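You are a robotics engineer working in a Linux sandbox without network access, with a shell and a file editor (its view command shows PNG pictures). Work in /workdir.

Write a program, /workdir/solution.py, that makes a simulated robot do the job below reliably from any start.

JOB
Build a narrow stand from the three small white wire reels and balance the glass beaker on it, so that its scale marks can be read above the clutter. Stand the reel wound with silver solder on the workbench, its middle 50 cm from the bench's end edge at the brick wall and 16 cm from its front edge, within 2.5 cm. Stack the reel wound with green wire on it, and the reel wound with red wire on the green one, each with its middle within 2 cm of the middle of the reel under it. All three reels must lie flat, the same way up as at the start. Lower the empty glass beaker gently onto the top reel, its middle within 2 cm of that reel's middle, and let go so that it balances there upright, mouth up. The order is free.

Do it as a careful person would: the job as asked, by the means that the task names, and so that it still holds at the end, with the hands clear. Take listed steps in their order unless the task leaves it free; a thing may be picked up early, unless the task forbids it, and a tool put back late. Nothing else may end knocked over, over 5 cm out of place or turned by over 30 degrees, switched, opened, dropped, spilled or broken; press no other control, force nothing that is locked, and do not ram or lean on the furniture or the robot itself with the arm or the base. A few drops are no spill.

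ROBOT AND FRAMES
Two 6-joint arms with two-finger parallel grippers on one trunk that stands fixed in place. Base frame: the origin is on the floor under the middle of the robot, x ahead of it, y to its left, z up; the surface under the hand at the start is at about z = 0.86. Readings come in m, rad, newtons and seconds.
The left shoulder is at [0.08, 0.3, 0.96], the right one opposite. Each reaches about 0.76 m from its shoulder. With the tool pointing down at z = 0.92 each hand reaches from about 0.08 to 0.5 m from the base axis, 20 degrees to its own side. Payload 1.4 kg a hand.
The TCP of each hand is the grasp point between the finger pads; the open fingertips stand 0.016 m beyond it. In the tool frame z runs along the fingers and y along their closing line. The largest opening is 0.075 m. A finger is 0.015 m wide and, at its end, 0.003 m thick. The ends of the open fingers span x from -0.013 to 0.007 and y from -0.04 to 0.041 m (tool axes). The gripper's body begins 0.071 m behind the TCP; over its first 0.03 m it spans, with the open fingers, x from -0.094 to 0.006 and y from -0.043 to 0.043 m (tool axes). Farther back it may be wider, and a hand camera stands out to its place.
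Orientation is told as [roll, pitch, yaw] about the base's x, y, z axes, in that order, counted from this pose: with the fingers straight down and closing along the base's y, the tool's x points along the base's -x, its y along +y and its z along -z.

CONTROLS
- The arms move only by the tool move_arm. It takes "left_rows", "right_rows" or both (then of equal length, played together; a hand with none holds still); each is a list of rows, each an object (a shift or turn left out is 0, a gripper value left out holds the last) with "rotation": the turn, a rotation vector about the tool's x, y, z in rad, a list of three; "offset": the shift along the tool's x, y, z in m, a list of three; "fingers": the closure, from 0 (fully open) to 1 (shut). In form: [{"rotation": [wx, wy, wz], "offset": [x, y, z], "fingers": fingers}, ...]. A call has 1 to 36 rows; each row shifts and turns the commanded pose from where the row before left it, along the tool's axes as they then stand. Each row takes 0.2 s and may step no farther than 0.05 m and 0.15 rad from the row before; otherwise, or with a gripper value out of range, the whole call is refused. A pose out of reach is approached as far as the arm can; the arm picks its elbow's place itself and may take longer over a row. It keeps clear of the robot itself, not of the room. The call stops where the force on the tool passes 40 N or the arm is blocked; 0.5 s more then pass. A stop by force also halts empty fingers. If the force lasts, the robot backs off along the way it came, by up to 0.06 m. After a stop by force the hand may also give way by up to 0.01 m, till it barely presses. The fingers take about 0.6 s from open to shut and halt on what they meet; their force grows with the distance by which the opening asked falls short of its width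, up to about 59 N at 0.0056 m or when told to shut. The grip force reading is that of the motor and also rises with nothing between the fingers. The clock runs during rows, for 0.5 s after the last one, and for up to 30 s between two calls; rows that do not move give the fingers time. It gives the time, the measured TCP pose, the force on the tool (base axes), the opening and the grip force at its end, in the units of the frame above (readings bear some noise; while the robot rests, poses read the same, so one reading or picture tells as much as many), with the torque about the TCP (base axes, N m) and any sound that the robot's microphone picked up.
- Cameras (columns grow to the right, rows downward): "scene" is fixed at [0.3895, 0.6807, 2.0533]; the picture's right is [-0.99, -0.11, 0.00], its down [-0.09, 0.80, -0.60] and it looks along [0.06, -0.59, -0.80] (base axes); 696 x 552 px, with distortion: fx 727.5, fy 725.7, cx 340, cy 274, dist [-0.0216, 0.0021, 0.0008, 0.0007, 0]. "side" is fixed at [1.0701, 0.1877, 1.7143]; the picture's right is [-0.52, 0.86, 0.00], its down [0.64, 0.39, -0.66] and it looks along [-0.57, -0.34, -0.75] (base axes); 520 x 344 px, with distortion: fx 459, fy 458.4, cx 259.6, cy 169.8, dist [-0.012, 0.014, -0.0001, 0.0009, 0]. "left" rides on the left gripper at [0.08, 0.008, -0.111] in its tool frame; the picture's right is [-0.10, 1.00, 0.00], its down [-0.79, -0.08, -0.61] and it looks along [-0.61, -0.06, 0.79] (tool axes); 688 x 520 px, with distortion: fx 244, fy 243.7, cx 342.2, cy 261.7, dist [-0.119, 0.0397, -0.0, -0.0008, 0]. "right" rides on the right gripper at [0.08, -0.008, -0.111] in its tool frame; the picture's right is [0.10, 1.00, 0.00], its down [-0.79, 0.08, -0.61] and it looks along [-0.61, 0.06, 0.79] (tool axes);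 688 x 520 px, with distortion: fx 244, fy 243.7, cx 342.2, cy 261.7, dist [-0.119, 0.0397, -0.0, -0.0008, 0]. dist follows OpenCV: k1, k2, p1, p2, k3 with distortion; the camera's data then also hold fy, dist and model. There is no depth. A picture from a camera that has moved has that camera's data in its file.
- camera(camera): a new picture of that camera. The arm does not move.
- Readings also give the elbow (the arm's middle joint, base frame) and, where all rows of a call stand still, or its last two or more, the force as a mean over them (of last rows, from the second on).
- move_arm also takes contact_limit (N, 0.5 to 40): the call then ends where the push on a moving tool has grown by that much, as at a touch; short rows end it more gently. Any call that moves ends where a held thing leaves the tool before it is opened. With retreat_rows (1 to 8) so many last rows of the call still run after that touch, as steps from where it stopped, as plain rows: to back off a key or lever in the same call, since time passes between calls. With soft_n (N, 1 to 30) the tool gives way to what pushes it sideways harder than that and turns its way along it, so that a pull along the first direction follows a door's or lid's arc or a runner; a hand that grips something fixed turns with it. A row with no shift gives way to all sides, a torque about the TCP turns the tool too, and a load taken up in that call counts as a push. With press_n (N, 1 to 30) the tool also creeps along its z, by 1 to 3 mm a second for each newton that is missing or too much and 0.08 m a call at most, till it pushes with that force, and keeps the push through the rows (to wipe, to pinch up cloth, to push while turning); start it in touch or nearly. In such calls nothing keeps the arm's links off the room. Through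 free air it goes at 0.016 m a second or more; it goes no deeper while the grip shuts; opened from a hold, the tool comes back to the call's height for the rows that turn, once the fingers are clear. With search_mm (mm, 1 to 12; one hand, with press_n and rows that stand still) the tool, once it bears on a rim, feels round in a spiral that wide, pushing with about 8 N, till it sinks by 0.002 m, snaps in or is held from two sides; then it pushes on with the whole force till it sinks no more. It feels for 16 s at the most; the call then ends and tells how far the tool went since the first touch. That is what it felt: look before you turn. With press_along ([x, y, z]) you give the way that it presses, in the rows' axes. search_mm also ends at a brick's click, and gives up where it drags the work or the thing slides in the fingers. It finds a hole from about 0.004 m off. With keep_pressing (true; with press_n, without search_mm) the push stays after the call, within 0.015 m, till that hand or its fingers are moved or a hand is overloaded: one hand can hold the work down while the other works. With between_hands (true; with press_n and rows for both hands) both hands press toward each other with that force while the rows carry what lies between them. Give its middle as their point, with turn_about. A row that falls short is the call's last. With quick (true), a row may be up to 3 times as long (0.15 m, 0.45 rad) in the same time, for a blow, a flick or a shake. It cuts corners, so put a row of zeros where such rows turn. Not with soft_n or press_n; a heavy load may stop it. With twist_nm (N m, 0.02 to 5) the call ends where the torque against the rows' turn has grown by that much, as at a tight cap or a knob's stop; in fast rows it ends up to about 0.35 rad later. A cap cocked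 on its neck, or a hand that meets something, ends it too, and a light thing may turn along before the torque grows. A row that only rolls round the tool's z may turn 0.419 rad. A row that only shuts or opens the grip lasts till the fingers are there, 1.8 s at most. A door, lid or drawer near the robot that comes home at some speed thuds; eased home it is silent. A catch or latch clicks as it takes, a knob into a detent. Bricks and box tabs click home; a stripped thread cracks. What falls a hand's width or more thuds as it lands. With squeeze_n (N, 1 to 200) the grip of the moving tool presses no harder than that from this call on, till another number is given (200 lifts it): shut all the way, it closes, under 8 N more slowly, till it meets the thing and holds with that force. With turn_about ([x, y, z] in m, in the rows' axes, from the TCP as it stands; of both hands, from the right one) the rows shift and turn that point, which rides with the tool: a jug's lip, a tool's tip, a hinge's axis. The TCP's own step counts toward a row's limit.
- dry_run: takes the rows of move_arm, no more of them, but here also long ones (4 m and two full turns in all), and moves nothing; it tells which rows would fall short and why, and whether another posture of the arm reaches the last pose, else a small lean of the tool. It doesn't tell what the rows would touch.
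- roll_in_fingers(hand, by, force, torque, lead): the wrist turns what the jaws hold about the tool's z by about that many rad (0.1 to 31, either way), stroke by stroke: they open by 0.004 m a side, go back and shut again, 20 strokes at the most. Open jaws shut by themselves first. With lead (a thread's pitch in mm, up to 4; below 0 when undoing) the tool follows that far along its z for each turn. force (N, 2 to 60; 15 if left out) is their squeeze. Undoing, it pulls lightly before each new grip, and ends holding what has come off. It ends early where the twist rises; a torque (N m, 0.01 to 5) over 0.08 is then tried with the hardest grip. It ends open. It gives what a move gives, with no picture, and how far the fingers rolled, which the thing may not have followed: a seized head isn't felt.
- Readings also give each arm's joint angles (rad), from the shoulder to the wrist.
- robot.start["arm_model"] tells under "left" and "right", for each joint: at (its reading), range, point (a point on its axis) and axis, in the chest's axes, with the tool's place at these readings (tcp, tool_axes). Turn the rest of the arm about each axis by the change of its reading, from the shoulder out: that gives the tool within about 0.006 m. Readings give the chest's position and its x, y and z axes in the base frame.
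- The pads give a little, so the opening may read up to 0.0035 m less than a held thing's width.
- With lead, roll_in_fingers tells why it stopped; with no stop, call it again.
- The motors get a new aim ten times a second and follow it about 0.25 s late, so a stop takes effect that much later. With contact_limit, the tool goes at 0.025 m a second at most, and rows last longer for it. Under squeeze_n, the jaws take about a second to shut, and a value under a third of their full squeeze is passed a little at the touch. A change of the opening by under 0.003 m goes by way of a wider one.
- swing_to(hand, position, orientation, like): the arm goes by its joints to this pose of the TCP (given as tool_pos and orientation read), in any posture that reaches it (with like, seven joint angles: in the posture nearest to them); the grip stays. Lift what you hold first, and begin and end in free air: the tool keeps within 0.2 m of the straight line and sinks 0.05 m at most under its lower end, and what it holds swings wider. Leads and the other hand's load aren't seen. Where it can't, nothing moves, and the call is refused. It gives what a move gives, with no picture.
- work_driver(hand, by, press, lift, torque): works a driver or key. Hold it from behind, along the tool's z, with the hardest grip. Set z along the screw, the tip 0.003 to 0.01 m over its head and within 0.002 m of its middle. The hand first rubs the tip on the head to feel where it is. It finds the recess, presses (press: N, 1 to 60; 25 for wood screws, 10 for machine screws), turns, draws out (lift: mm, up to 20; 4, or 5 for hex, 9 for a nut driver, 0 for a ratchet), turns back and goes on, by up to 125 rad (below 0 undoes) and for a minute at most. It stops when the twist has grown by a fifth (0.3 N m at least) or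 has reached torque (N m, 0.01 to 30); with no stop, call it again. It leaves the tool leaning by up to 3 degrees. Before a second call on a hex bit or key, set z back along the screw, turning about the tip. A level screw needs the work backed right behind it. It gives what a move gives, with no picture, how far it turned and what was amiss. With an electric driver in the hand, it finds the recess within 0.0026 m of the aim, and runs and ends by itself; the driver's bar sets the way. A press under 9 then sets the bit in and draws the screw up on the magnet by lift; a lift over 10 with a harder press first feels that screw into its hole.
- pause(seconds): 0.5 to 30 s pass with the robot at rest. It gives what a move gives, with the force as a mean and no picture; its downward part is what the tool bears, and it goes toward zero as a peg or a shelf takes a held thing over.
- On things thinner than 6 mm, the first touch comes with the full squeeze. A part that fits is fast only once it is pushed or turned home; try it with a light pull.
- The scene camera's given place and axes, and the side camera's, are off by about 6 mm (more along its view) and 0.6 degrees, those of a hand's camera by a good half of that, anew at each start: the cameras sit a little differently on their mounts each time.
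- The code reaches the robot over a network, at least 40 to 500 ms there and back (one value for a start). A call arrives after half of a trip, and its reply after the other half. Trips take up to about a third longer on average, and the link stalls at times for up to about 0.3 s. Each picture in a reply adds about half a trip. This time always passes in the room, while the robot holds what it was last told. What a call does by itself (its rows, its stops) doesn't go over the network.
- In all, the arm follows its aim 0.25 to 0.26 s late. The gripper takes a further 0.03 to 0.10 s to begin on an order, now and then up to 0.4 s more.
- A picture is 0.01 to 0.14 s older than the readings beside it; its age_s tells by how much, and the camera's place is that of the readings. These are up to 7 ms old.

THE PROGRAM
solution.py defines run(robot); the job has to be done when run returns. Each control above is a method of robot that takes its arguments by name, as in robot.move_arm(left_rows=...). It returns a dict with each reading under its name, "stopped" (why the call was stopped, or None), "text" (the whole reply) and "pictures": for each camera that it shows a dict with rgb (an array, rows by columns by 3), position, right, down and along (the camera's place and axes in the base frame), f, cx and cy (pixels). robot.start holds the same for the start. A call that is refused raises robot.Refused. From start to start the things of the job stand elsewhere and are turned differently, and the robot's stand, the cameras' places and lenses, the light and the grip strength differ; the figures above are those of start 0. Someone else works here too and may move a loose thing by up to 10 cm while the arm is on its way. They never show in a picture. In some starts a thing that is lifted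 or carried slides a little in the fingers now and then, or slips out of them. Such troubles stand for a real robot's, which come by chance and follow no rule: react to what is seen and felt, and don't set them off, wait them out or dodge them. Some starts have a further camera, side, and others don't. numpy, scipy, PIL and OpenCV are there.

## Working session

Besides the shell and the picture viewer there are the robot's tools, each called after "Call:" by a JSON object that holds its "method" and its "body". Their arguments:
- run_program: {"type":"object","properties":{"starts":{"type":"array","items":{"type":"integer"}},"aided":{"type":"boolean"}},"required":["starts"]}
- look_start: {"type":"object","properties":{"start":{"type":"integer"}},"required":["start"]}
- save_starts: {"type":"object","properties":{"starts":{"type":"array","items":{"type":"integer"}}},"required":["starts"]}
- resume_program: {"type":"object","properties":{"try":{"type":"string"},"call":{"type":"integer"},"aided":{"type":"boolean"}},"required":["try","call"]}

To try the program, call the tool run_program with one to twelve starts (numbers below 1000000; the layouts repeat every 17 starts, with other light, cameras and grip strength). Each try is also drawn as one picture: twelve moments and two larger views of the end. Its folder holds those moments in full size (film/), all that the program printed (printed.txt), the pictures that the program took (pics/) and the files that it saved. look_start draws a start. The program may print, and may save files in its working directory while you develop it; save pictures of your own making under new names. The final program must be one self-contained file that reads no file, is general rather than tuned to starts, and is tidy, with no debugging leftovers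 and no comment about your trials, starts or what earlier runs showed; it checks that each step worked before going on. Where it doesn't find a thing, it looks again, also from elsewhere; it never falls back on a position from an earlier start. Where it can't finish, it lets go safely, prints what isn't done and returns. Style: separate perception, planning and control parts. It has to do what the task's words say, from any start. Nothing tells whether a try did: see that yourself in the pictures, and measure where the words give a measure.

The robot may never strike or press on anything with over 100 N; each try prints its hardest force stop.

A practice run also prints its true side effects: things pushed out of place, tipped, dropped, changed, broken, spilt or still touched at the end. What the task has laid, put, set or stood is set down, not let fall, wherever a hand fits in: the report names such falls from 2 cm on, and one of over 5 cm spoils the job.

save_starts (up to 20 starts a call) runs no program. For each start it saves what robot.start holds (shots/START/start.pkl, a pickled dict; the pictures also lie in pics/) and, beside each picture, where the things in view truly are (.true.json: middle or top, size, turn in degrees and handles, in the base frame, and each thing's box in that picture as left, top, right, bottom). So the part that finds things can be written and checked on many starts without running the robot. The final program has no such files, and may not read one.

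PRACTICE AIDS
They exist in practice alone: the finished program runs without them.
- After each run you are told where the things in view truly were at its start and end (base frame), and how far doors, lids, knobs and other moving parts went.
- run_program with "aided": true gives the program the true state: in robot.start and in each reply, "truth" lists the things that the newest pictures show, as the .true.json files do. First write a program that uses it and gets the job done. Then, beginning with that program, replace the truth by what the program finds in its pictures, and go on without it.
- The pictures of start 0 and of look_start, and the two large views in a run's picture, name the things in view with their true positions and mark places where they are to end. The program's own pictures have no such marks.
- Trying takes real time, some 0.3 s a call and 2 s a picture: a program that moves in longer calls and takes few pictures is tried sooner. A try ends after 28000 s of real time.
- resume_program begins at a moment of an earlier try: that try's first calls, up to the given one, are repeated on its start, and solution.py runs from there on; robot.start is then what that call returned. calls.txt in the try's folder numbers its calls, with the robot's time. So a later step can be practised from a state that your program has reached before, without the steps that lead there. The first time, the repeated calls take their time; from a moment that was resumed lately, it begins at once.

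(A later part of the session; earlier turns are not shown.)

Call:
{"method": "run_program", "body": {"starts": [2000,2001,2002,2003,2004,2005,2006,2007,2008,2009]}}

```text
start 2000: the program ran to its end; ended at 373 s after 252 calls; force stops 0; side effects: none; picture: runs/021_start2000/film.png
truly, at the start (base frame, m): solder reel middle [0.602, -0.229, 0.874], turned -8.0 degrees; workbench right end top [0.58, -0.27, 0.86], turned -90.0 degrees; green wire reel middle [0.486, -0.23, 0.874], turned -92.0 degrees; red wire reel middle [0.486, 0.125, 0.874], turned 139.0 degrees; lab beaker middle [0.607, 0.155, 0.907], turned -108.0 degrees; vice jaw middle [0.345, -0.47, 0.93], slid to 0.0 (shut 0.0, open 0.08); vice screw bar middle [0.27, -0.47, 0.906], turned to 0.0 degrees (shut 0.0, open 200.0); parts scale tare button middle [0.679, -0.365, 0.879], slid to -0.0 (shut 0.0, open 0.002); hook down button middle [0.692, 0.47, 0.903], slid to -0.0 (shut 0.0, open 0.003); cell tester middle [0.715, -0.145, 0.871], turned -90.0 degrees; connector box middle [0.752, 0.291, 0.88], turned -85.0 degrees; hook up button middle [0.692, 0.5, 0.903], slid to -0.0 (shut 0.0, open 0.003); test button middle [0.735, -0.172, 0.884], slid to -0.0 (shut 0.0, open 0.003); parts scale middle [0.765, -0.31, 0.869], turned -90.0 degrees; speed dial middle [0.727, 0.475, 0.907], turned to -0.0 degrees (shut -60.0, open 60.0); solder coil middle [0.773, 0.295, 0.917], turned -118.0 degrees
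truly, at the end (base frame, m): solder reel middle [0.557, -0.103, 0.874], turned 11.0 degrees; workbench right end top [0.58, -0.27, 0.86], turned -90.0 degrees; green wire reel middle [0.559, -0.101, 0.902], turned -79.0 degrees; red wire reel middle [0.558, -0.103, 0.93], turned 116.0 degrees; lab beaker middle [0.555, -0.098, 0.991], turned -136.0 degrees; vice jaw middle [0.345, -0.47, 0.93], slid to 0.0 (shut 0.0, open 0.08); vice screw bar middle [0.27, -0.47, 0.906], turned to 0.0 degrees (shut 0.0, open 200.0); parts scale tare button middle [0.679, -0.365, 0.879], slid to -0.0 (shut 0.0, open 0.002)
truly, parts that move: vice jaw slides from 0 (shut) to 80 (open) mm: 0 at the start, 0 to 0 on the way, 0 at the end; vice screw bar turns from 0 (shut) to 200 (open) degrees: 0 at the start, 0 to 0 on the way, 0 at the end; parts scale tare button slides from 0 (shut) to 2 (open) mm: -0 at the start, -0 to -0 on the way, -0 at the end; hook down button slides from 0 (shut) to 3 (open) mm: -0 at the start, -0 to -0 on the way, -0 at the end; hook up button slides from 0 (shut) to 3 (open) mm: -0 at the start, -0 to -0 on the way, -0 at the end; test button slides from 0 (shut) to 3 (open) mm: -0 at the start, -0 to -0 on the way, -0 at the end; speed dial turns from -60 (shut) to 60 (open) degrees: -0 at the start, -0 to -0 on the way, -0 at the end; hoist line slides from -44 (shut) to 69 (open) mm: 0 at the start, 0 to 0 on the way, 0 at the end
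Looking again: the solder reel is no longer where it was.
Done: the three reels are stacked and the beaker stands on them.

start 2001: the program ran to its end; ended at 534 s after 339 calls; force stops 0; side effects: none; picture: runs/021_start2001/film.png
truly, at the start (base frame, m): solder reel middle [0.56, -0.24, 0.874], turned -90.0 degrees; workbench right end top [0.53, -0.27, 0.86], turned -90.0 degrees; green wire reel middle [0.47, -0.268, 0.874], turned 139.0 degrees; red wire reel middle [0.472, 0.059, 0.874], turned -96.0 degrees; lab beaker middle [0.461, 0.165, 0.907], turned -95.0 degrees; vice jaw middle [0.295, -0.47, 0.93], slid to 0.0 (shut 0.0, open 0.08); parts scale tare button middle [0.629, -0.365, 0.879], slid to -0.0 (shut 0.0, open 0.002); vice screw bar middle [0.22, -0.47, 0.906], turned to 0.0 degrees (shut 0.0, open 200.0); control cable middle [0.667, 0.373, 0.863]; hook down button middle [0.642, 0.47, 0.903], slid to -0.0 (shut 0.0, open 0.003); connector box middle [0.702, 0.291, 0.88], turned -85.0 degrees; cell tester middle [0.665, -0.145, 0.871], turned -90.0 degrees; hook up button middle [0.642, 0.5, 0.903], slid to -0.0 (shut 0.0, open 0.003); test button middle [0.685, -0.172, 0.884], slid to -0.0 (shut 0.0, open 0.003); parts scale middle [0.715, -0.31, 0.869], turned -90.0 degrees; solder coil middle [0.723, 0.295, 0.917], turned -118.0 degrees
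truly, at the end (base frame, m): solder reel middle [0.504, -0.099, 0.874], turned -73.0 degrees; workbench right end top [0.53, -0.27, 0.86], turned -90.0 degrees; green wire reel middle [0.505, -0.097, 0.902], turned 158.0 degrees; red wire reel middle [0.507, -0.1, 0.93], turned -127.0 degrees; lab beaker middle [0.509, -0.1, 0.991], turned -110.0 degrees; vice jaw middle [0.295, -0.47, 0.93], slid to 0.0 (shut 0.0, open 0.08); vice screw bar middle [0.22, -0.47, 0.906], turned to 0.0 degrees (shut 0.0, open 200.0); parts scale tare button middle [0.629, -0.365, 0.879], slid to -0.0 (shut 0.0, open 0.002); hook down button middle [0.642, 0.47, 0.903], slid to -0.0 (shut 0.0, open 0.003); control cable middle [0.667, 0.373, 0.863]; hook up button middle [0.642, 0.5, 0.903], slid to -0.0 (shut 0.0, open 0.003); test button middle [0.685, -0.172, 0.884], slid to -0.0 (shut 0.0, open 0.003); cell tester middle [0.665, -0.145, 0.871], turned -90.0 degrees; connector box middle [0.702, 0.291, 0.88], turned -85.0 degrees; speed dial middle [0.677, 0.475, 0.907], turned to -0.0 degrees (shut -60.0, open 60.0); swing right button middle [0.642, 0.544, 0.903], slid to -0.0 (shut 0.0, open 0.003)
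truly, parts that move: vice jaw slides from 0 (shut) to 80 (open) mm: 0 at the start, 0 to 0 on the way, 0 at the end; parts scale tare button slides from 0 (shut) to 2 (open) mm: -0 at the start, -0 to -0 on the way, -0 at the end; vice screw bar turns from 0 (shut) to 200 (open) degrees: 0 at the start, 0 to 0 on the way, 0 at the end; hook down button slides from 0 (shut) to 3 (open) mm: -0 at the start, -0 to -0 on the way, -0 at the end; hook up button slides from 0 (shut) to 3 (open) mm: -0 at the start, -0 to -0 on the way, -0 at the end; test button slides from 0 (shut) to 3 (open) mm: -0 at the start, -0 to -0 on the way, -0 at the end; hoist line slides from -44 (shut) to 69 (open) mm: 0 at the start, 0 to 0 on the way, 0 at the end; crane hook turns from -100 (shut) to 100 (open) degrees: -0 at the start, -0 to -0 on the way, -0 at the end
Looking again: the beaker slid in the fingers.
Looking again: the beaker slid in the fingers.
Done: the three reels are stacked and the beaker stands on them.

start 2002: the program ran to its end; ended at 356 s after 247 calls; force stops 0; side effects: none; picture: runs/021_start2002/film.png
truly, at the start (base frame, m): solder reel middle [0.546, -0.272, 0.874], turned -135.0 degrees; workbench right end top [0.53, -0.27, 0.86], turned -90.0 degrees; green wire reel middle [0.423, -0.263, 0.874], turned -51.0 degrees; red wire reel middle [0.453, 0.067, 0.874], turned -95.0 degrees; lab beaker middle [0.499, 0.16, 0.907], turned -155.0 degrees; vice jaw middle [0.295, -0.47, 0.93], slid to 0.0 (shut 0.0, open 0.08); vice screw bar middle [0.22, -0.47, 0.906], turned to 0.0 degrees (shut 0.0, open 200.0); control cable middle [0.667, 0.373, 0.863]; hook down button middle [0.642, 0.47, 0.903], slid to -0.0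 (shut 0.0, open 0.003); connector box middle [0.702, 0.291, 0.88], turned -85.0 degrees; hook up button middle [0.642, 0.5, 0.903], slid to -0.0 (shut 0.0, open 0.003); solder coil middle [0.723, 0.295, 0.917], turned -118.0 degrees; parts scale tare button middle [0.629, -0.365, 0.879], slid to -0.0 (shut 0.0, open 0.002); crane hook middle [0.723, 0.295, 0.937], turned to -0.0 degrees (shut -100.0, open 100.0); speed dial middle [0.677, 0.475, 0.907], turned to -0.0 degrees (shut -60.0, open 60.0); hoist line middle [0.723, 0.295, 0.963], slid to 0.0 (shut -0.044, open 0.069)
truly, at the end (base frame, m): solder reel middle [0.505, -0.106, 0.874], turned -116.0 degrees; workbench right end top [0.53, -0.27, 0.86], turned -90.0 degrees; green wire reel middle [0.504, -0.104, 0.902], turned -39.0 degrees; red wire reel middle [0.504, -0.106, 0.93], turned -116.0 degrees; lab beaker middle [0.505, -0.106, 0.991], turned 180.0 degrees; vice jaw middle [0.295, -0.47, 0.93], slid to 0.0 (shut 0.0, open 0.08); vice screw bar middle [0.22, -0.47, 0.906], turned to 0.0 degrees (shut 0.0, open 200.0); parts scale tare button middle [0.629, -0.365, 0.879], slid to -0.0 (shut 0.0, open 0.002); hook down button middle [0.642, 0.47, 0.903], slid to -0.0 (shut 0.0, open 0.003); control cable middle [0.667, 0.373, 0.863]; hook up button middle [0.642, 0.5, 0.903], slid to -0.0 (shut 0.0, open 0.003); connector box middle [0.702, 0.291, 0.88], turned -85.0 degrees; speed dial middle [0.677, 0.475, 0.907], turned to -0.0 degrees (shut -60.0, open 60.0); solder coil middle [0.723, 0.295, 0.917], turned -118.0 degrees; swing right button middle [0.642, 0.544, 0.903], slid to -0.0 (shut 0.0, open 0.003); test button middle [0.685, -0.172, 0.884], slid to -0.0 (shut 0.0, open 0.003)
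truly, parts that move: vice jaw slides from 0 (shut) to 80 (open) mm: 0 at the start, 0 to 0 on the way, 0 at the end; vice screw bar turns from 0 (shut) to 200 (open) degrees: 0 at the start, 0 to 0 on the way, 0 at the end; hook down button slides from 0 (shut) to 3 (open) mm: -0 at the start, -0 to -0 on the way, -0 at the end; hook up button slides from 0 (shut) to 3 (open) mm: -0 at the start, -0 to -0 on the way, -0 at the end; parts scale tare button slides from 0 (shut) to 2 (open) mm: -0 at the start, -0 to -0 on the way, -0 at the end; crane hook turns from -100 (shut) to 100 (open) degrees: -0 at the start, -0 to -0 on the way, -0 at the end; speed dial turns from -60 (shut) to 60 (open) degrees: -0 at the start, -0 to -0 on the way, -0 at the end; hoist line slides from -44 (shut) to 69 (open) mm: 0 at the start, 0 to 0 on the way, 0 at the end
Done: the three reels are stacked and the beaker stands on them.

start 2003: the program ran to its end; ended at 345 s after 275 calls; force stops 0; side effects: none; picture: runs/021_start2003/film.png
truly, at the start (base frame, m): solder reel middle [0.588, -0.281, 0.874], turned 171.0 degrees; workbench right end top [0.58, -0.32, 0.86], turned -90.0 degrees; green wire reel middle [0.487, -0.291, 0.874], turned -167.0 degrees; red wire reel middle [0.471, 0.039, 0.874], turned -34.0 degrees; lab beaker middle [0.585, 0.015, 0.907], turned -177.0 degrees; vice jaw middle [0.345, -0.52, 0.93], slid to 0.0 (shut 0.0, open 0.08); vice screw bar middle [0.27, -0.52, 0.906], turned to 0.0 degrees (shut 0.0, open 200.0); parts scale tare button middle [0.679, -0.415, 0.879], slid to -0.0 (shut 0.0, open 0.002); hook down button middle [0.692, 0.42, 0.903], slid to -0.0 (shut 0.0, open 0.003); control cable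 middle [0.717, 0.323, 0.863]; hook up button middle [0.692, 0.45, 0.903], slid to -0.0 (shut 0.0, open 0.003); cell tester middle [0.715, -0.195, 0.871], turned -90.0 degrees; test button middle [0.735, -0.222, 0.884], slid to -0.0 (shut 0.0, open 0.003); speed dial middle [0.727, 0.425, 0.907], turned to -0.0 degrees (shut -60.0, open 60.0); swing right button middle [0.692, 0.494, 0.903], slid to -0.0 (shut 0.0, open 0.003); crane controller middle [0.708, 0.472, 0.88], turned -90.0 degrees
truly, at the end (base frame, m): solder reel middle [0.558, -0.152, 0.874], turned -173.0 degrees; workbench right end top [0.58, -0.32, 0.86], turned -90.0 degrees; green wire reel middle [0.557, -0.151, 0.902], turned -152.0 degrees; red wire reel middle [0.559, -0.152, 0.93], turned -68.0 degrees; lab beaker middle [0.565, -0.153, 0.991], turned 172.0 degrees; vice jaw middle [0.345, -0.52, 0.93], slid to 0.0 (shut 0.0, open 0.08); vice screw bar middle [0.27, -0.52, 0.906], turned to 0.0 degrees (shut 0.0, open 200.0); parts scale tare button middle [0.679, -0.415, 0.879], slid to -0.0 (shut 0.0, open 0.002); hook down button middle [0.692, 0.42, 0.903], slid to -0.0 (shut 0.0, open 0.003); hook up button middle [0.692, 0.45, 0.903], slid to -0.0 (shut 0.0, open 0.003)
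truly, parts that move: vice jaw slides from 0 (shut) to 80 (open) mm: 0 at the start, 0 to 0 on the way, 0 at the end; vice screw bar turns from 0 (shut) to 200 (open) degrees: 0 at the start, 0 to 0 on the way, 0 at the end; parts scale tare button slides from 0 (shut) to 2 (open) mm: -0 at the start, -0 to -0 on the way, -0 at the end; hook down button slides from 0 (shut) to 3 (open) mm: -0 at the start, -0 to -0 on the way, -0 at the end; hook up button slides from 0 (shut) to 3 (open) mm: -0 at the start, -0 to -0 on the way, -0 at the end; test button slides from 0 (shut) to 3 (open) mm: -0 at the start, -0 to -0 on the way, -0 at the end; speed dial turns from -60 (shut) to 60 (open) degrees: -0 at the start, -0 to -0 on the way, -0 at the end; swing right button slides from 0 (shut) to 3 (open) mm: -0 at the start, -0 to -0 on the way, -0 at the end
Looking again: the red reel is no longer where it was.
Done: the three reels are stacked and the beaker stands on them.

start 2004: the program ran to its end; ended at 397 s after 294 calls; force stops 0; side effects: none; picture: runs/021_start2004/film.png
truly, at the start (base frame, m): solder reel middle [0.635, -0.192, 0.874], turned -44.0 degrees; workbench right end top [0.63, -0.22, 0.86], turned -90.0 degrees; green wire reel middle [0.549, -0.172, 0.874], turned -57.0 degrees; red wire reel middle [0.571, 0.172, 0.874], turned 127.0 degrees; lab beaker middle [0.715, 0.225, 0.907], turned -147.0 degrees; vice jaw middle [0.395, -0.42, 0.93], slid to 0.0 (shut 0.0, open 0.08); vice screw bar middle [0.32, -0.42, 0.906], turned to 0.0 degrees (shut 0.0, open 200.0); parts scale tare button middle [0.729, -0.315, 0.879], slid to -0.0 (shut 0.0, open 0.002); control cable middle [0.767, 0.423, 0.863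]; cell tester middle [0.765, -0.095, 0.871], turned -90.0 degrees; connector box middle [0.802, 0.341, 0.88], turned -85.0 degrees; test button middle [0.785, -0.122, 0.884], slid to -0.0 (shut 0.0, open 0.003); hook down button middle [0.742, 0.52, 0.903], slid to -0.0 (shut 0.0, open 0.003); copper wire coil middle [0.753, 0.082, 0.862], turned 90.0 degrees; brass wire coil middle [0.73, 0.044, 0.862], turned 130.0 degrees; hook up button middle [0.742, 0.55, 0.903], slid to -0.0 (shut 0.0, open 0.003)
truly, at the end (base frame, m): solder reel middle [0.601, -0.051, 0.874], turned -30.0 degrees; workbench right end top [0.63, -0.22, 0.86], turned -90.0 degrees; green wire reel middle [0.601, -0.049, 0.902], turned -46.0 degrees; red wire reel middle [0.595, -0.051, 0.93], turned 100.0 degrees; lab beaker middle [0.592, -0.048, 0.991], turned -174.0 degrees; vice screw bar middle [0.32, -0.42, 0.906], turned to 0.0 degrees (shut 0.0, open 200.0); vice jaw middle [0.395, -0.42, 0.93], slid to 0.0 (shut 0.0, open 0.08)
truly, parts that move: vice jaw slides from 0 (shut) to 80 (open) mm: 0 at the start, 0 to 0 on the way, 0 at the end; vice screw bar turns from 0 (shut) to 200 (open) degrees: 0 at the start, 0 to 0 on the way, 0 at the end; parts scale tare button slides from 0 (shut) to 2 (open) mm: -0 at the start, -0 to -0 on the way, -0 at the end; test button slides from 0 (shut) to 3 (open) mm: -0 at the start, -0 to -0 on the way, -0 at the end; hook down button slides from 0 (shut) to 3 (open) mm: -0 at the start, -0 to -0 on the way, -0 at the end; hook up button slides from 0 (shut) to 3 (open) mm: -0 at the start, -0 to -0 on the way, -0 at the end; crane boom turns from 0 (shut) to 360 (open) degrees: -0 at the start, -0 to -0 on the way, -0 at the end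; winch drum turns from -587 (shut) to 928 (open) degrees: 0 at the start, 0 to 0 on the way, 0 at the end
Done: the three reels are stacked and the beaker stands on them.

start 2005: the program ran to its end; ended at 489 s after 304 calls; force stops 0; side effects: none; picture: runs/021_start2005/film.png
truly, at the start (base frame, m): solder reel middle [0.597, -0.324, 0.874], turned 170.0 degrees; workbench right end top [0.58, -0.32, 0.86], turned -90.0 degrees; green wire reel middle [0.494, -0.295, 0.874], turned -57.0 degrees; red wire reel middle [0.51, 0.088, 0.874], turned -3.0 degrees; lab beaker middle [0.535, 0.003, 0.907], turned -94.0 degrees; vice jaw middle [0.345, -0.52, 0.93], slid to 0.0 (shut 0.0, open 0.08); vice screw bar middle [0.27, -0.52, 0.906], turned to 0.0 degrees (shut 0.0, open 200.0); parts scale tare button middle [0.679, -0.415, 0.879], slid to -0.0 (shut 0.0, open 0.002); hook down button middle [0.692, 0.42, 0.903], slid to -0.0 (shut 0.0, open 0.003); control cable middle [0.717, 0.323, 0.863]; cell tester middle [0.715, -0.195, 0.871], turned -90.0 degrees; test button middle [0.735, -0.222, 0.884], slid to -0.0 (shut 0.0, open 0.003); swing right button middle [0.692, 0.494, 0.903], slid to -0.0 (shut 0.0, open 0.003); crane controller middle [0.708, 0.472, 0.88], turned -90.0 degrees; connector box middle [0.752, 0.241, 0.88], turned -85.0 degrees; brass wire coil middle [0.68, -0.056, 0.862], turned 130.0 degrees
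truly, at the end (base frame, m): solder reel middle [0.555, -0.147, 0.874], turned -170.0 degrees; workbench right end top [0.58, -0.32, 0.86], turned -90.0 degrees; green wire reel middle [0.555, -0.148, 0.902], turned -41.0 degrees; red wire reel middle [0.557, -0.15, 0.93], turned -28.0 degrees; lab beaker middle [0.561, -0.149, 0.991], turned -111.0 degrees; vice jaw middle [0.345, -0.52, 0.93], slid to 0.0 (shut 0.0, open 0.08); vice screw bar middle [0.27, -0.52, 0.906], turned to 0.0 degrees (shut 0.0, open 200.0); parts scale tare button middle [0.679, -0.415, 0.879], slid to -0.0 (shut 0.0, open 0.002); hook down button middle [0.692, 0.42, 0.903], slid to -0.0 (shut 0.0, open 0.003)
truly, parts that move: vice jaw slides from 0 (shut) to 80 (open) mm: 0 at the start, 0 to 0 on the way, 0 at the end; vice screw bar turns from 0 (shut) to 200 (open) degrees: 0 at the start, 0 to 0 on the way, 0 at the end; parts scale tare button slides from 0 (shut) to 2 (open) mm: -0 at the start, -0 to -0 on the way, -0 at the end; hook down button slides from 0 (shut) to 3 (open) mm: -0 at the start, -0 to -0 on the way, -0 at the end; test button slides from 0 (shut) to 3 (open) mm: -0 at the start, -0 to -0 on the way, -0 at the end; swing right button slides from 0 (shut) to 3 (open) mm: -0 at the start, -0 to -0 on the way, -0 at the end; hoist line slides from -44 (shut) to 69 (open) mm: 0 at the start, 0 to 0 on the way, 0 at the end; crane hook turns from -100 (shut) to 100 (open) degrees: -0 at the start, -0 to -0 on the way, -0 at the end
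Done: the three reels are stacked and the beaker stands on them.

start 2006: the program ran to its end; ended at 306 s after 250 calls; force stops 0; side effects: none; picture: runs/021_start2006/film.png
truly, at the start (base frame, m): solder reel middle [0.589, -0.263, 0.874], turned 95.0 degrees; workbench right end top [0.58, -0.27, 0.86], turned -90.0 degrees; green wire reel middle [0.509, -0.265, 0.874], turned 23.0 degrees; red wire reel middle [0.53, 0.087, 0.874], turned 154.0 degrees; lab beaker middle [0.63, 0.143, 0.907], turned -177.0 degrees; vice jaw middle [0.345, -0.47, 0.93], slid to 0.0 (shut 0.0, open 0.08); vice screw bar middle [0.27, -0.47, 0.906], turned to 0.0 degrees (shut 0.0, open 200.0); parts scale tare button middle [0.679, -0.365, 0.879], slid to -0.0 (shut 0.0, open 0.002); control cable middle [0.717, 0.373, 0.863]; cell tester middle [0.715, -0.145, 0.871], turned -90.0 degrees; hook up button middle [0.692, 0.5, 0.903], slid to -0.0 (shut 0.0, open 0.003); test button middle [0.735, -0.172, 0.884], slid to -0.0 (shut 0.0, open 0.003); parts scale middle [0.765, -0.31, 0.869], turned -90.0 degrees; crane controller middle [0.708, 0.522, 0.88], turned -90.0 degrees; swing right button middle [0.692, 0.544, 0.903], slid to -0.0 (shut 0.0, open 0.003); steel rule middle [0.773, 0.183, 0.86], turned -77.0 degrees
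truly, at the end (base frame, m): solder reel middle [0.553, -0.106, 0.874], turned 111.0 degrees; workbench right end top [0.58, -0.27, 0.86], turned -90.0 degrees; green wire reel middle [0.555, -0.106, 0.902], turned 41.0 degrees; red wire reel middle [0.556, -0.107, 0.93], turned 135.0 degrees; lab beaker middle [0.559, -0.104, 0.991], turned 158.0 degrees; vice jaw middle [0.345, -0.47, 0.93], slid to 0.0 (shut 0.0, open 0.08); vice screw bar middle [0.27, -0.47, 0.906], turned to 0.0 degrees (shut 0.0, open 200.0); parts scale tare button middle [0.679, -0.365, 0.879], slid to -0.0 (shut 0.0, open 0.002)
truly, parts that move: vice jaw slides from 0 (shut) to 80 (open) mm: 0 at the start, 0 to 0 on the way, 0 at the end; vice screw bar turns from 0 (shut) to 200 (open) degrees: 0 at the start, 0 to 0 on the way, 0 at the end; parts scale tare button slides from 0 (shut) to 2 (open) mm: -0 at the start, -0 to -0 on the way, -0 at the end; hook up button slides from 0 (shut) to 3 (open) mm: -0 at the start, -0 to -0 on the way, -0 at the end; test button slides from 0 (shut) to 3 (open) mm: -0 at the start, -0 to -0 on the way, -0 at the end; swing right button slides from 0 (shut) to 3 (open) mm: -0 at the start, -0 to -0 on the way, -0 at the end; hook down button slides from 0 (shut) to 3 (open) mm: -0 at the start, -0 to -0 on the way, -0 at the end; crane hook turns from -100 (shut) to 100 (open) degrees: -0 at the start, -0 to -0 on the way, -0 at the end
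Done: the three reels are stacked and the beaker stands on them.

start 2007: the program ran to its end; ended at 517 s after 348 calls; force stops 0; side effects: none; picture: runs/021_start2007/film.png
truly, at the start (base frame, m): solder reel middle [0.604, -0.218, 0.874], turned -95.0 degrees; workbench right end top [0.58, -0.27, 0.86], turned -90.0 degrees; green wire reel middle [0.53, -0.243, 0.874], turned -84.0 degrees; red wire reel middle [0.526, 0.168, 0.874], turned 162.0 degrees; lab beaker middle [0.498, 0.064, 0.907], turned 76.0 degrees; vice jaw middle [0.345, -0.47, 0.93], slid to 0.0 (shut 0.0, open 0.08); vice screw bar middle [0.27, -0.47, 0.906], turned to 0.0 degrees (shut 0.0, open 200.0); parts scale tare button middle [0.679, -0.365, 0.879], slid to -0.0 (shut 0.0, open 0.002); control cable middle [0.717, 0.373, 0.863]; hook down button middle [0.692, 0.47, 0.903], slid to -0.0 (shut 0.0, open 0.003); connector box middle [0.752, 0.291, 0.88], turned -85.0 degrees; hook up button middle [0.692, 0.5, 0.903], slid to -0.0 (shut 0.0, open 0.003); cell tester middle [0.715, -0.145, 0.871], turned -90.0 degrees; test button middle [0.735, -0.172, 0.884], slid to -0.0 (shut 0.0, open 0.003); parts scale middle [0.765, -0.31, 0.869], turned -90.0 degrees; speed dial middle [0.727, 0.475, 0.907], turned to -0.0 degrees (shut -60.0, open 60.0)
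truly, at the end (base frame, m): solder reel middle [0.555, -0.102, 0.874], turned -81.0 degrees; workbench right end top [0.58, -0.27, 0.86], turned -90.0 degrees; green wire reel middle [0.556, -0.102, 0.902], turned -69.0 degrees; red wire reel middle [0.556, -0.104, 0.93], turned 133.0 degrees; lab beaker middle [0.56, -0.107, 0.991], turned 86.0 degrees; vice jaw middle [0.345, -0.47, 0.93], slid to 0.0 (shut 0.0, open 0.08); vice screw bar middle [0.27, -0.47, 0.906], turned to 0.0 degrees (shut 0.0, open 200.0); parts scale tare button middle [0.679, -0.365, 0.879], slid to -0.0 (shut 0.0, open 0.002)
truly, parts that move: vice jaw slides from 0 (shut) to 80 (open) mm: 0 at the start, 0 to 0 on the way, 0 at the end; vice screw bar turns from 0 (shut) to 200 (open) degrees: 0 at the start, 0 to 0 on the way, 0 at the end; parts scale tare button slides from 0 (shut) to 2 (open) mm: -0 at the start, -0 to -0 on the way, -0 at the end; hook down button slides from 0 (shut) to 3 (open) mm: -0 at the start, -0 to -0 on the way, -0 at the end; hook up button slides from 0 (shut) to 3 (open) mm: -0 at the start, -0 to -0 on the way, -0 at the end; test button slides from 0 (shut) to 3 (open) mm: -0 at the start, -0 to -0 on the way, -0 at the end; speed dial turns from -60 (shut) to 60 (open) degrees: -0 at the start, -0 to -0 on the way, -0 at the end; crane hook turns from -100 (shut) to 100 (open) degrees: -0 at the start, -0 to -0 on the way, -0 at the end
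Done: the three reels are stacked and the beaker stands on them.

start 2008: the program ran to its end; ended at 424 s after 314 calls; force stops 0; side effects: none; picture: runs/021_start2008/film.png
truly, at the start (base frame, m): solder reel middle [0.63, -0.232, 0.874], turned 174.0 degrees; workbench right end top [0.63, -0.27, 0.86], turned -90.0 degrees; green wire reel middle [0.539, -0.206, 0.874], turned 30.0 degrees; red wire reel middle [0.557, 0.089, 0.874], turned -121.0 degrees; lab beaker middle [0.658, 0.159, 0.907], turned -116.0 degrees; vice jaw middle [0.395, -0.47, 0.93], slid to 0.0 (shut 0.0, open 0.08); vice screw bar middle [0.32, -0.47, 0.906], turned to 0.0 degrees (shut 0.0, open 200.0); parts scale tare button middle [0.729, -0.365, 0.879], slid to -0.0 (shut 0.0, open 0.002); control cable middle [0.767, 0.373, 0.863]; hook down button middle [0.742, 0.47, 0.903], slid to -0.0 (shut 0.0, open 0.003); hook up button middle [0.742, 0.5, 0.903], slid to -0.0 (shut 0.0, open 0.003); connector box middle [0.802, 0.291, 0.88], turned -85.0 degrees; cell tester middle [0.765, -0.145, 0.871], turned -90.0 degrees; test button middle [0.785, -0.172, 0.884], slid to -0.0 (shut 0.0, open 0.003); speed dial middle [0.777, 0.475, 0.907], turned to -0.0 degrees (shut -60.0, open 60.0); parts scale middle [0.815, -0.31, 0.869], turned -90.0 degrees
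truly, at the end (base frame, m): solder reel middle [0.604, -0.098, 0.874], turned -173.0 degrees; workbench right end top [0.63, -0.27, 0.86], turned -90.0 degrees; green wire reel middle [0.603, -0.097, 0.902], turned 39.0 degrees; red wire reel middle [0.606, -0.095, 0.93], turned -139.0 degrees; lab beaker middle [0.598, -0.086, 0.991], turned -138.0 degrees; vice screw bar middle [0.32, -0.47, 0.906], turned to 0.0 degrees (shut 0.0, open 200.0); vice jaw middle [0.395, -0.47, 0.93], slid to 0.0 (shut 0.0, open 0.08)
truly, parts that move: vice jaw slides from 0 (shut) to 80 (open) mm: 0 at the start, 0 to 0 on the way, 0 at the end; vice screw bar turns from 0 (shut) to 200 (open) degrees: 0 at the start, 0 to 0 on the way, 0 at the end; parts scale tare button slides from 0 (shut) to 2 (open) mm: -0 at the start, -0 to -0 on the way, -0 at the end; hook down button slides from 0 (shut) to 3 (open) mm: -0 at the start, -0 to -0 on the way, -0 at the end; hook up button slides from 0 (shut) to 3 (open) mm: -0 at the start, -0 to -0 on the way, -0 at the end; test button slides from 0 (shut) to 3 (open) mm: -0 at the start, -0 to -0 on the way, -0 at the end; speed dial turns from -60 (shut) to 60 (open) degrees: -0 at the start, -0 to -0 on the way, -0 at the end; crane hook turns from -100 (shut) to 100 (open) degrees: -0 at the start, -0 to -0 on the way, -0 at the end
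Looking again: the beaker is not where it was.
Done: the three reels are stacked and the beaker stands on them.

start 2009: the program ran to its end; ended at 418 s after 340 calls; force stops 0; side effects: red wire reel tipped; picture: runs/021_start2009/film.png
truly, at the start (base frame, m): solder reel middle [0.594, -0.329, 0.874], turned 50.0 degrees; workbench right end top [0.58, -0.32, 0.86], turned -90.0 degrees; green wire reel middle [0.504, -0.323, 0.874], turned 135.0 degrees; red wire reel middle [0.526, 0.039, 0.874], turned -177.0 degrees; lab beaker middle [0.692, 0.07, 0.907], turned 163.0 degrees; vice jaw middle [0.345, -0.52, 0.93], slid to 0.0 (shut 0.0, open 0.08); vice screw bar middle [0.27, -0.52, 0.906], turned to 0.0 degrees (shut 0.0, open 200.0); parts scale tare button middle [0.679, -0.415, 0.879], slid to -0.0 (shut 0.0, open 0.002); hook down button middle [0.692, 0.42, 0.903], slid to -0.0 (shut 0.0, open 0.003); control cable middle [0.717, 0.323, 0.863]; hook up button middle [0.692, 0.45, 0.903], slid to -0.0 (shut 0.0, open 0.003); cell tester middle [0.715, -0.195, 0.871], turned -90.0 degrees; test button middle [0.735, -0.222, 0.884], slid to -0.0 (shut 0.0, open 0.003); swing right button middle [0.692, 0.494, 0.903], slid to -0.0 (shut 0.0, open 0.003); speed dial middle [0.727, 0.425, 0.907], turned to -0.0 degrees (shut -60.0, open 60.0); crane controller middle [0.708, 0.472, 0.88], turned -90.0 degrees
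truly, at the end (base frame, m): solder reel middle [0.553, -0.151, 0.874], turned 79.0 degrees; workbench right end top [0.58, -0.32, 0.86], turned -90.0 degrees; green wire reel middle [0.555, -0.149, 0.902], turned 169.0 degrees; red wire reel middle [0.556, -0.149, 0.93], turned 154.0 degrees; lab beaker middle [0.556, -0.149, 0.991], turned 150.0 degrees; vice jaw middle [0.345, -0.52, 0.93], slid to 0.0 (shut 0.0, open 0.08); vice screw bar middle [0.27, -0.52, 0.906], turned to 0.0 degrees (shut 0.0, open 200.0); parts scale tare button middle [0.679, -0.415, 0.879], slid to -0.0 (shut 0.0, open 0.002); hook down button middle [0.692, 0.42, 0.903], slid to -0.0 (shut 0.0, open 0.003); hook up button middle [0.692, 0.45, 0.903], slid to -0.0 (shut 0.0, open 0.003)
truly, parts that move: vice jaw slides from 0 (shut) to 80 (open) mm: 0 at the start, 0 to 0 on the way, 0 at the end; vice screw bar turns from 0 (shut) to 200 (open) degrees: 0 at the start, 0 to 0 on the way, 0 at the end; parts scale tare button slides from 0 (shut) to 2 (open) mm: -0 at the start, -0 to -0 on the way, -0 at the end; hook down button slides from 0 (shut) to 3 (open) mm: -0 at the start, -0 to -0 on the way, -0 at the end; hook up button slides from 0 (shut) to 3 (open) mm: -0 at the start, -0 to -0 on the way, -0 at the end; test button slides from 0 (shut) to 3 (open) mm: -0 at the start, -0 to -0 on the way, -0 at the end; swing right button slides from 0 (shut) to 3 (open) mm: -0 at the start, -0 to -0 on the way, -0 at the end; speed dial turns from -60 (shut) to 60 (open) degrees: -0 at the start, -0 to -0 on the way, -0 at the end
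Looking again: the right arm did not finish a move (stopped in row 5 (right hand): the held thing left the tool; the commanded pose is now the measured one).
Done: the three reels are stacked and the beaker stands on them.
```

```bash
cd /workdir && md5sum solution.py && ls runs | tail -15 && ls runs/021_start2009 && cat runs/021_start2009/printed.txt && wc -l solution.py src/*.py
```

```text
eaa57b523427d8066803b2fbde8b9fa3  solution.py
019_start133
020_start108
020_start125
020_start127
020_start132
021_start2000
021_start2001
021_start2002
021_start2003
021_start2004
021_start2005
021_start2006
021_start2007
021_start2008
021_start2009
calls.txt
film
film.png
pics
printed.txt
solution.py
Looking again: the right arm did not finish a move (stopped in row 5 (right hand): the held thing left the tool; the commanded pose is now the measured one).
Done: the three reels are stacked and the beaker stands on them.
  1702 solution.py
    76 src/00_head.py
   110 src/10_view.py
    93 src/11_bench.py
   318 src/12_things.py
    72 src/13_fixed.py
   105 src/20_reach.py
   257 src/21_routes.py
   128 src/30_arm.py
   121 src/31_hand.py
   196 src/32_transfer.py
   226 src/40_job.py
  3404 total
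```

```bash
cd /workdir && cut -c1-260 runs/021_start2009/calls.txt | head -200
```

```text
1 2.3 s move_arm
2 4.1 s move_arm
3 6.3 s move_arm
4 8.1 s move_arm
5 8.2 s camera
6 8.4 s camera
7 10.2 s move_arm
8 10.3 s camera
9 12.2 s move_arm
10 12.3 s camera
11 14.0 s move_arm
12 16.0 s move_arm
13 17.8 s move_arm
14 17.9 s camera
15 19.8 s move_arm
16 19.8 s camera
17 25.8 s move_arm
18 25.9 s camera
19 31.5 s move_arm
20 31.6 s camera
21 38.1 s move_arm
22 40.6 s move_arm
23 40.6 s camera
24 47.4 s move_arm
25 47.5 s camera
26 51.7 s move_arm
27 51.8 s camera
28 52.0 s camera
29 63.0 s move_arm
30 63.1 s camera
31 65.3 s move_arm
32 65.4 s camera
33 67.2 s move_arm
34 67.2 s camera
35 68.7 s move_arm
36 69.7 s move_arm
37 69.8 s camera
38 72.0 s move_arm
39 72.0 s camera
40 73.5 s move_arm
41 74.5 s move_arm
42 74.6 s camera
43 77.1 s move_arm
44 77.2 s camera
45 80.0 s move_arm
46 81.0 s move_arm
47 81.1 s camera
48 83.0 s move_arm
49 83.1 s camera
50 84.4 s move_arm
51 85.4 s move_arm
52 86.4 s move_arm
53 87.4 s move_arm
54 88.4 s move_arm
55 89.4 s move_arm
56 90.4 s move_arm
57 91.4 s move_arm
58 92.5 s move_arm
59 93.5 s move_arm
60 94.5 s move_arm
61 95.5 s move_arm
62 96.5 s move_arm
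63 97.5 s move_arm
64 98.5 s move_arm
65 101.1 s move_arm
66 103.1 s move_arm
67 104.4 s move_arm
68 106.0 s move_arm
69 107.4 s move_arm
70 108.8 s move_arm
71 108.9 s camera
72 111.4 s move_arm
73 111.5 s camera
74 111.7 s camera
75 117.0 s move_arm
76 117.1 s camera
77 119.6 s move_arm
78 119.7 s camera
79 121.8 s move_arm
80 121.9 s camera
81 123.8 s move_arm
82 123.9 s camera
83 125.4 s move_arm
84 125.5 s camera
85 127.5 s move_arm
86 127.6 s camera
87 129.0 s move_arm
88 130.0 s move_arm
89 130.1 s camera
90 132.9 s move_arm
91 133.0 s camera
92 134.5 s move_arm
93 135.5 s move_arm
94 135.6 s camera
95 137.2 s move_arm
96 138.2 s move_arm
97 138.4 s camera
98 141.1 s move_arm
99 142.1 s move_arm
100 142.2 s camera
101 143.8 s move_arm
102 143.9 s camera
103 144.3 s camera
104 146.1 s move_arm
105 146.2 s camera
106 147.7 s move_arm
107 148.7 s move_arm
108 149.7 s move_arm
109 150.7 s move_arm
110 151.7 s move_arm
111 152.7 s move_arm
112 153.7 s move_arm
113 154.7 s move_arm
114 155.7 s move_arm
115 156.7 s move_arm
116 157.7 s move_arm
117 158.8 s move_arm
118 159.8 s move_arm
119 160.8 s move_arm
120 165.0 s move_arm
121 166.4 s move_arm
122 167.6 s move_arm
123 169.2 s move_arm
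124 170.6 s move_arm
125 172.1 s move_arm
126 172.2 s camera
127 174.8 s move_arm
128 174.9 s camera
129 175.1 s camera
130 180.1 s move_arm
131 180.2 s camera
132 182.8 s move_arm
133 182.9 s camera
134 184.9 s move_arm
135 185.0 s camera
136 186.7 s move_arm
137 186.8 s camera
138 188.2 s move_arm
139 189.4 s move_arm
140 189.5 s camera
141 190.8 s move_arm
142 191.8 s move_arm
143 191.9 s camera
144 194.0 s move_arm
145 194.1 s camera
146 195.6 s move_arm
147 196.6 s move_arm
148 196.7 s camera
149 199.2 s move_arm
150 200.2 s move_arm
151 201.2 s move_arm
152 201.3 s camera
153 203.8 s move_arm
154 205.6 s move_arm
155 206.8 s move_arm
156 208.2 s move_arm
157 210.1 s move_arm
158 210.2 s camera
159 212.8 s move_arm
160 212.9 s camera
161 213.1 s camera
162 218.5 s move_arm
163 218.6 s camera
164 224.8 s move_arm
165 224.9 s camera
166 227.0 s move_arm
167 227.1 s camera
168 228.8 s move_arm
169 228.9 s camera
170 230.4 s move_arm
171 231.4 s move_arm
172 231.5 s camera
173 232.9 s move_arm
174 233.9 s move_arm
175 234.0 s camera
176 236.1 s move_arm
177 236.2 s camera
178 237.7 s move_arm
179 238.7 s move_arm
180 238.8 s camera
181 240.8 s move_arm
182 241.9 s move_arm
183 242.0 s camera
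184 244.1 s move_arm
185 245.1 s move_arm
186 246.1 s move_arm
187 246.2 s camera
188 247.4 s move_arm
189 248.5 s move_arm
190 249.5 s move_arm
191 250.5 s move_arm
192 251.5 s move_arm
193 252.5 s move_arm
194 253.5 s move_arm
195 254.5 s move_arm
196 255.5 s move_arm
197 256.6 s move_arm
198 257.6 s move_arm
199 258.6 s move_arm
200 259.6 s move_arm
```

View /workdir/runs/021_start2009/film.png

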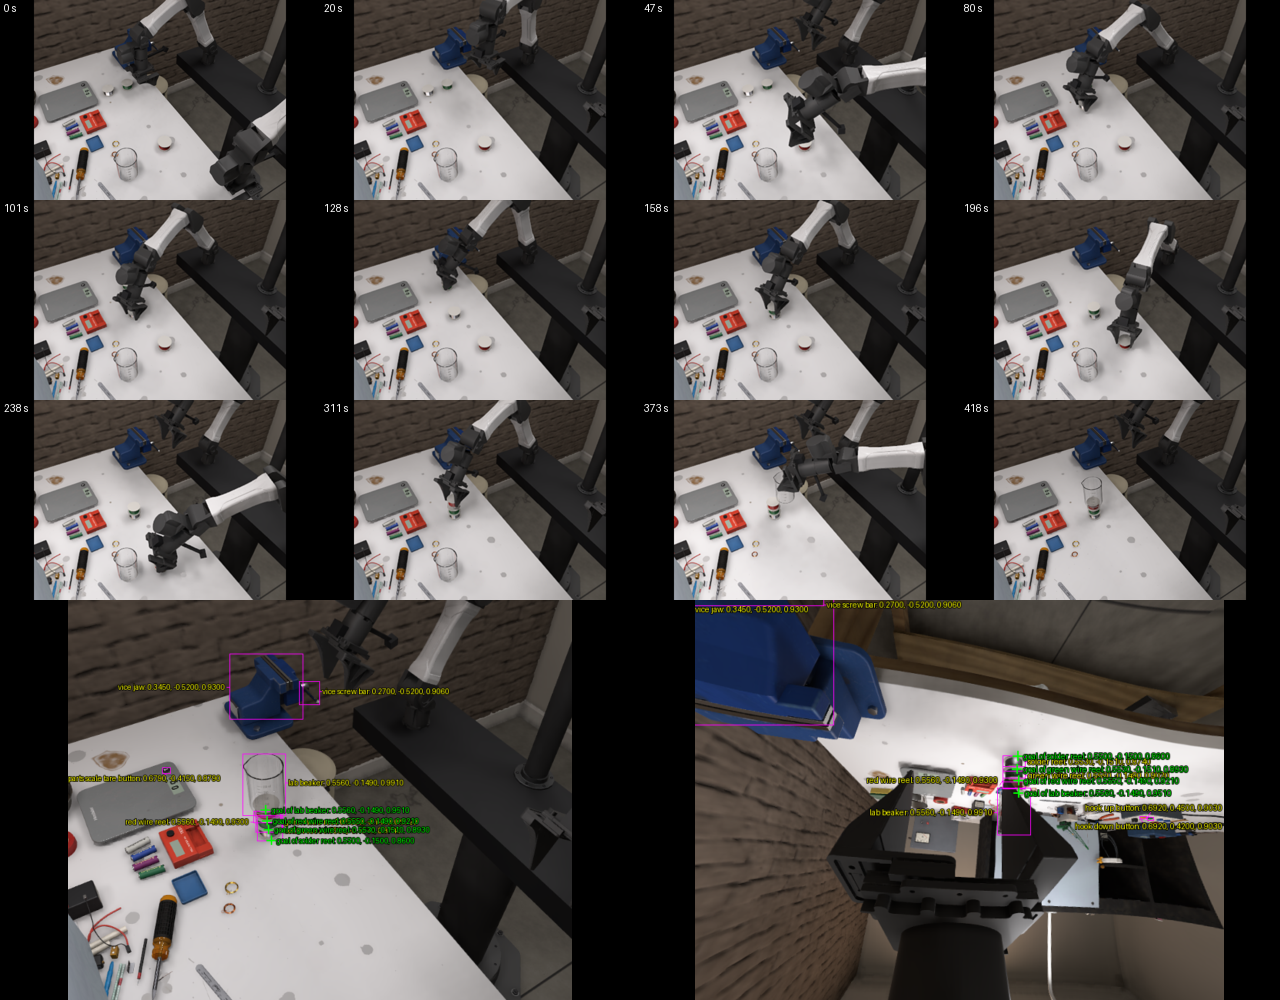

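```bash
cd /workdir && ls runs/021_start2009/film runs/021_start2009/pics | grep -v json | tr '\n' ' '; tail -3 runs/021_start2009/calls.txt
```

```text
runs/021_start2009/film: 00_0s.png 01_20s.png 02_47s.png 03_80s.png 04_101s.png 05_128s.png 06_158s.png 07_196s.png 08_238s.png 09_311s.png 10_373s.png 11_418s.png  runs/021_start2009/pics: 000_left.png 000_right.png 000_scene.png 000_side.png 006_scene.png 007_side.png 009_left.png 011_left.png 016_right.png 019_right.png 022_right.png 025_right.png 029_left.png 032_left.png 034_scene.png 035_side.png 038_right.png 040_right.png 042_right.png 046_right.png 048_right.png 052_right.png 054_right.png 058_right.png 060_right.png 087_right.png 089_scene.png 090_side.png 092_right.png 095_right.png 097_right.png 099_right.png 101_right.png 104_right.png 107_right.png 109_right.png 113_right.png 116_right.png 120_right.png 122_right.png 123_right.png 125_right.png 149_right.png 151_scene.png 152_side.png 154_right.png 156_right.png 159_right.png 161_right.png 164_right.png 167_right.png 169_right.png 173_right.png 177_right.png 184_right.png 186_scene.png 187_side.png 189_left.png 192_left.png 194_left.png 196_left.png 199_left.png 202_left.png 204_left.png 208_left.png 211_left.png 215_left.png 243_scene.png 244_side.png 246_right.png 248_right.png 250_right.png 252_right.png 255_right.png 258_right.png 261_right.png 263_right.png 265_right.png 267_right.png 269_right.png 270_right.png 272_right.png 274_right.png 296_right.png 298_scene.png 299_side.png 301_left.png 303_left.png 305_left.png 307_left.png 309_left.png 311_left.png 313_left.png 316_left.png 318_left.png 322_left.png 325_left.png 327_left.png 329_left.png 331_left.png 335_left.png 336_left.png 341_left.png 350_left.png 359_left.png 373_left.png 376_scene.png 377_side.png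 338 417.3 s move_arm
339 417.4 s camera
340 417.5 s camera
```

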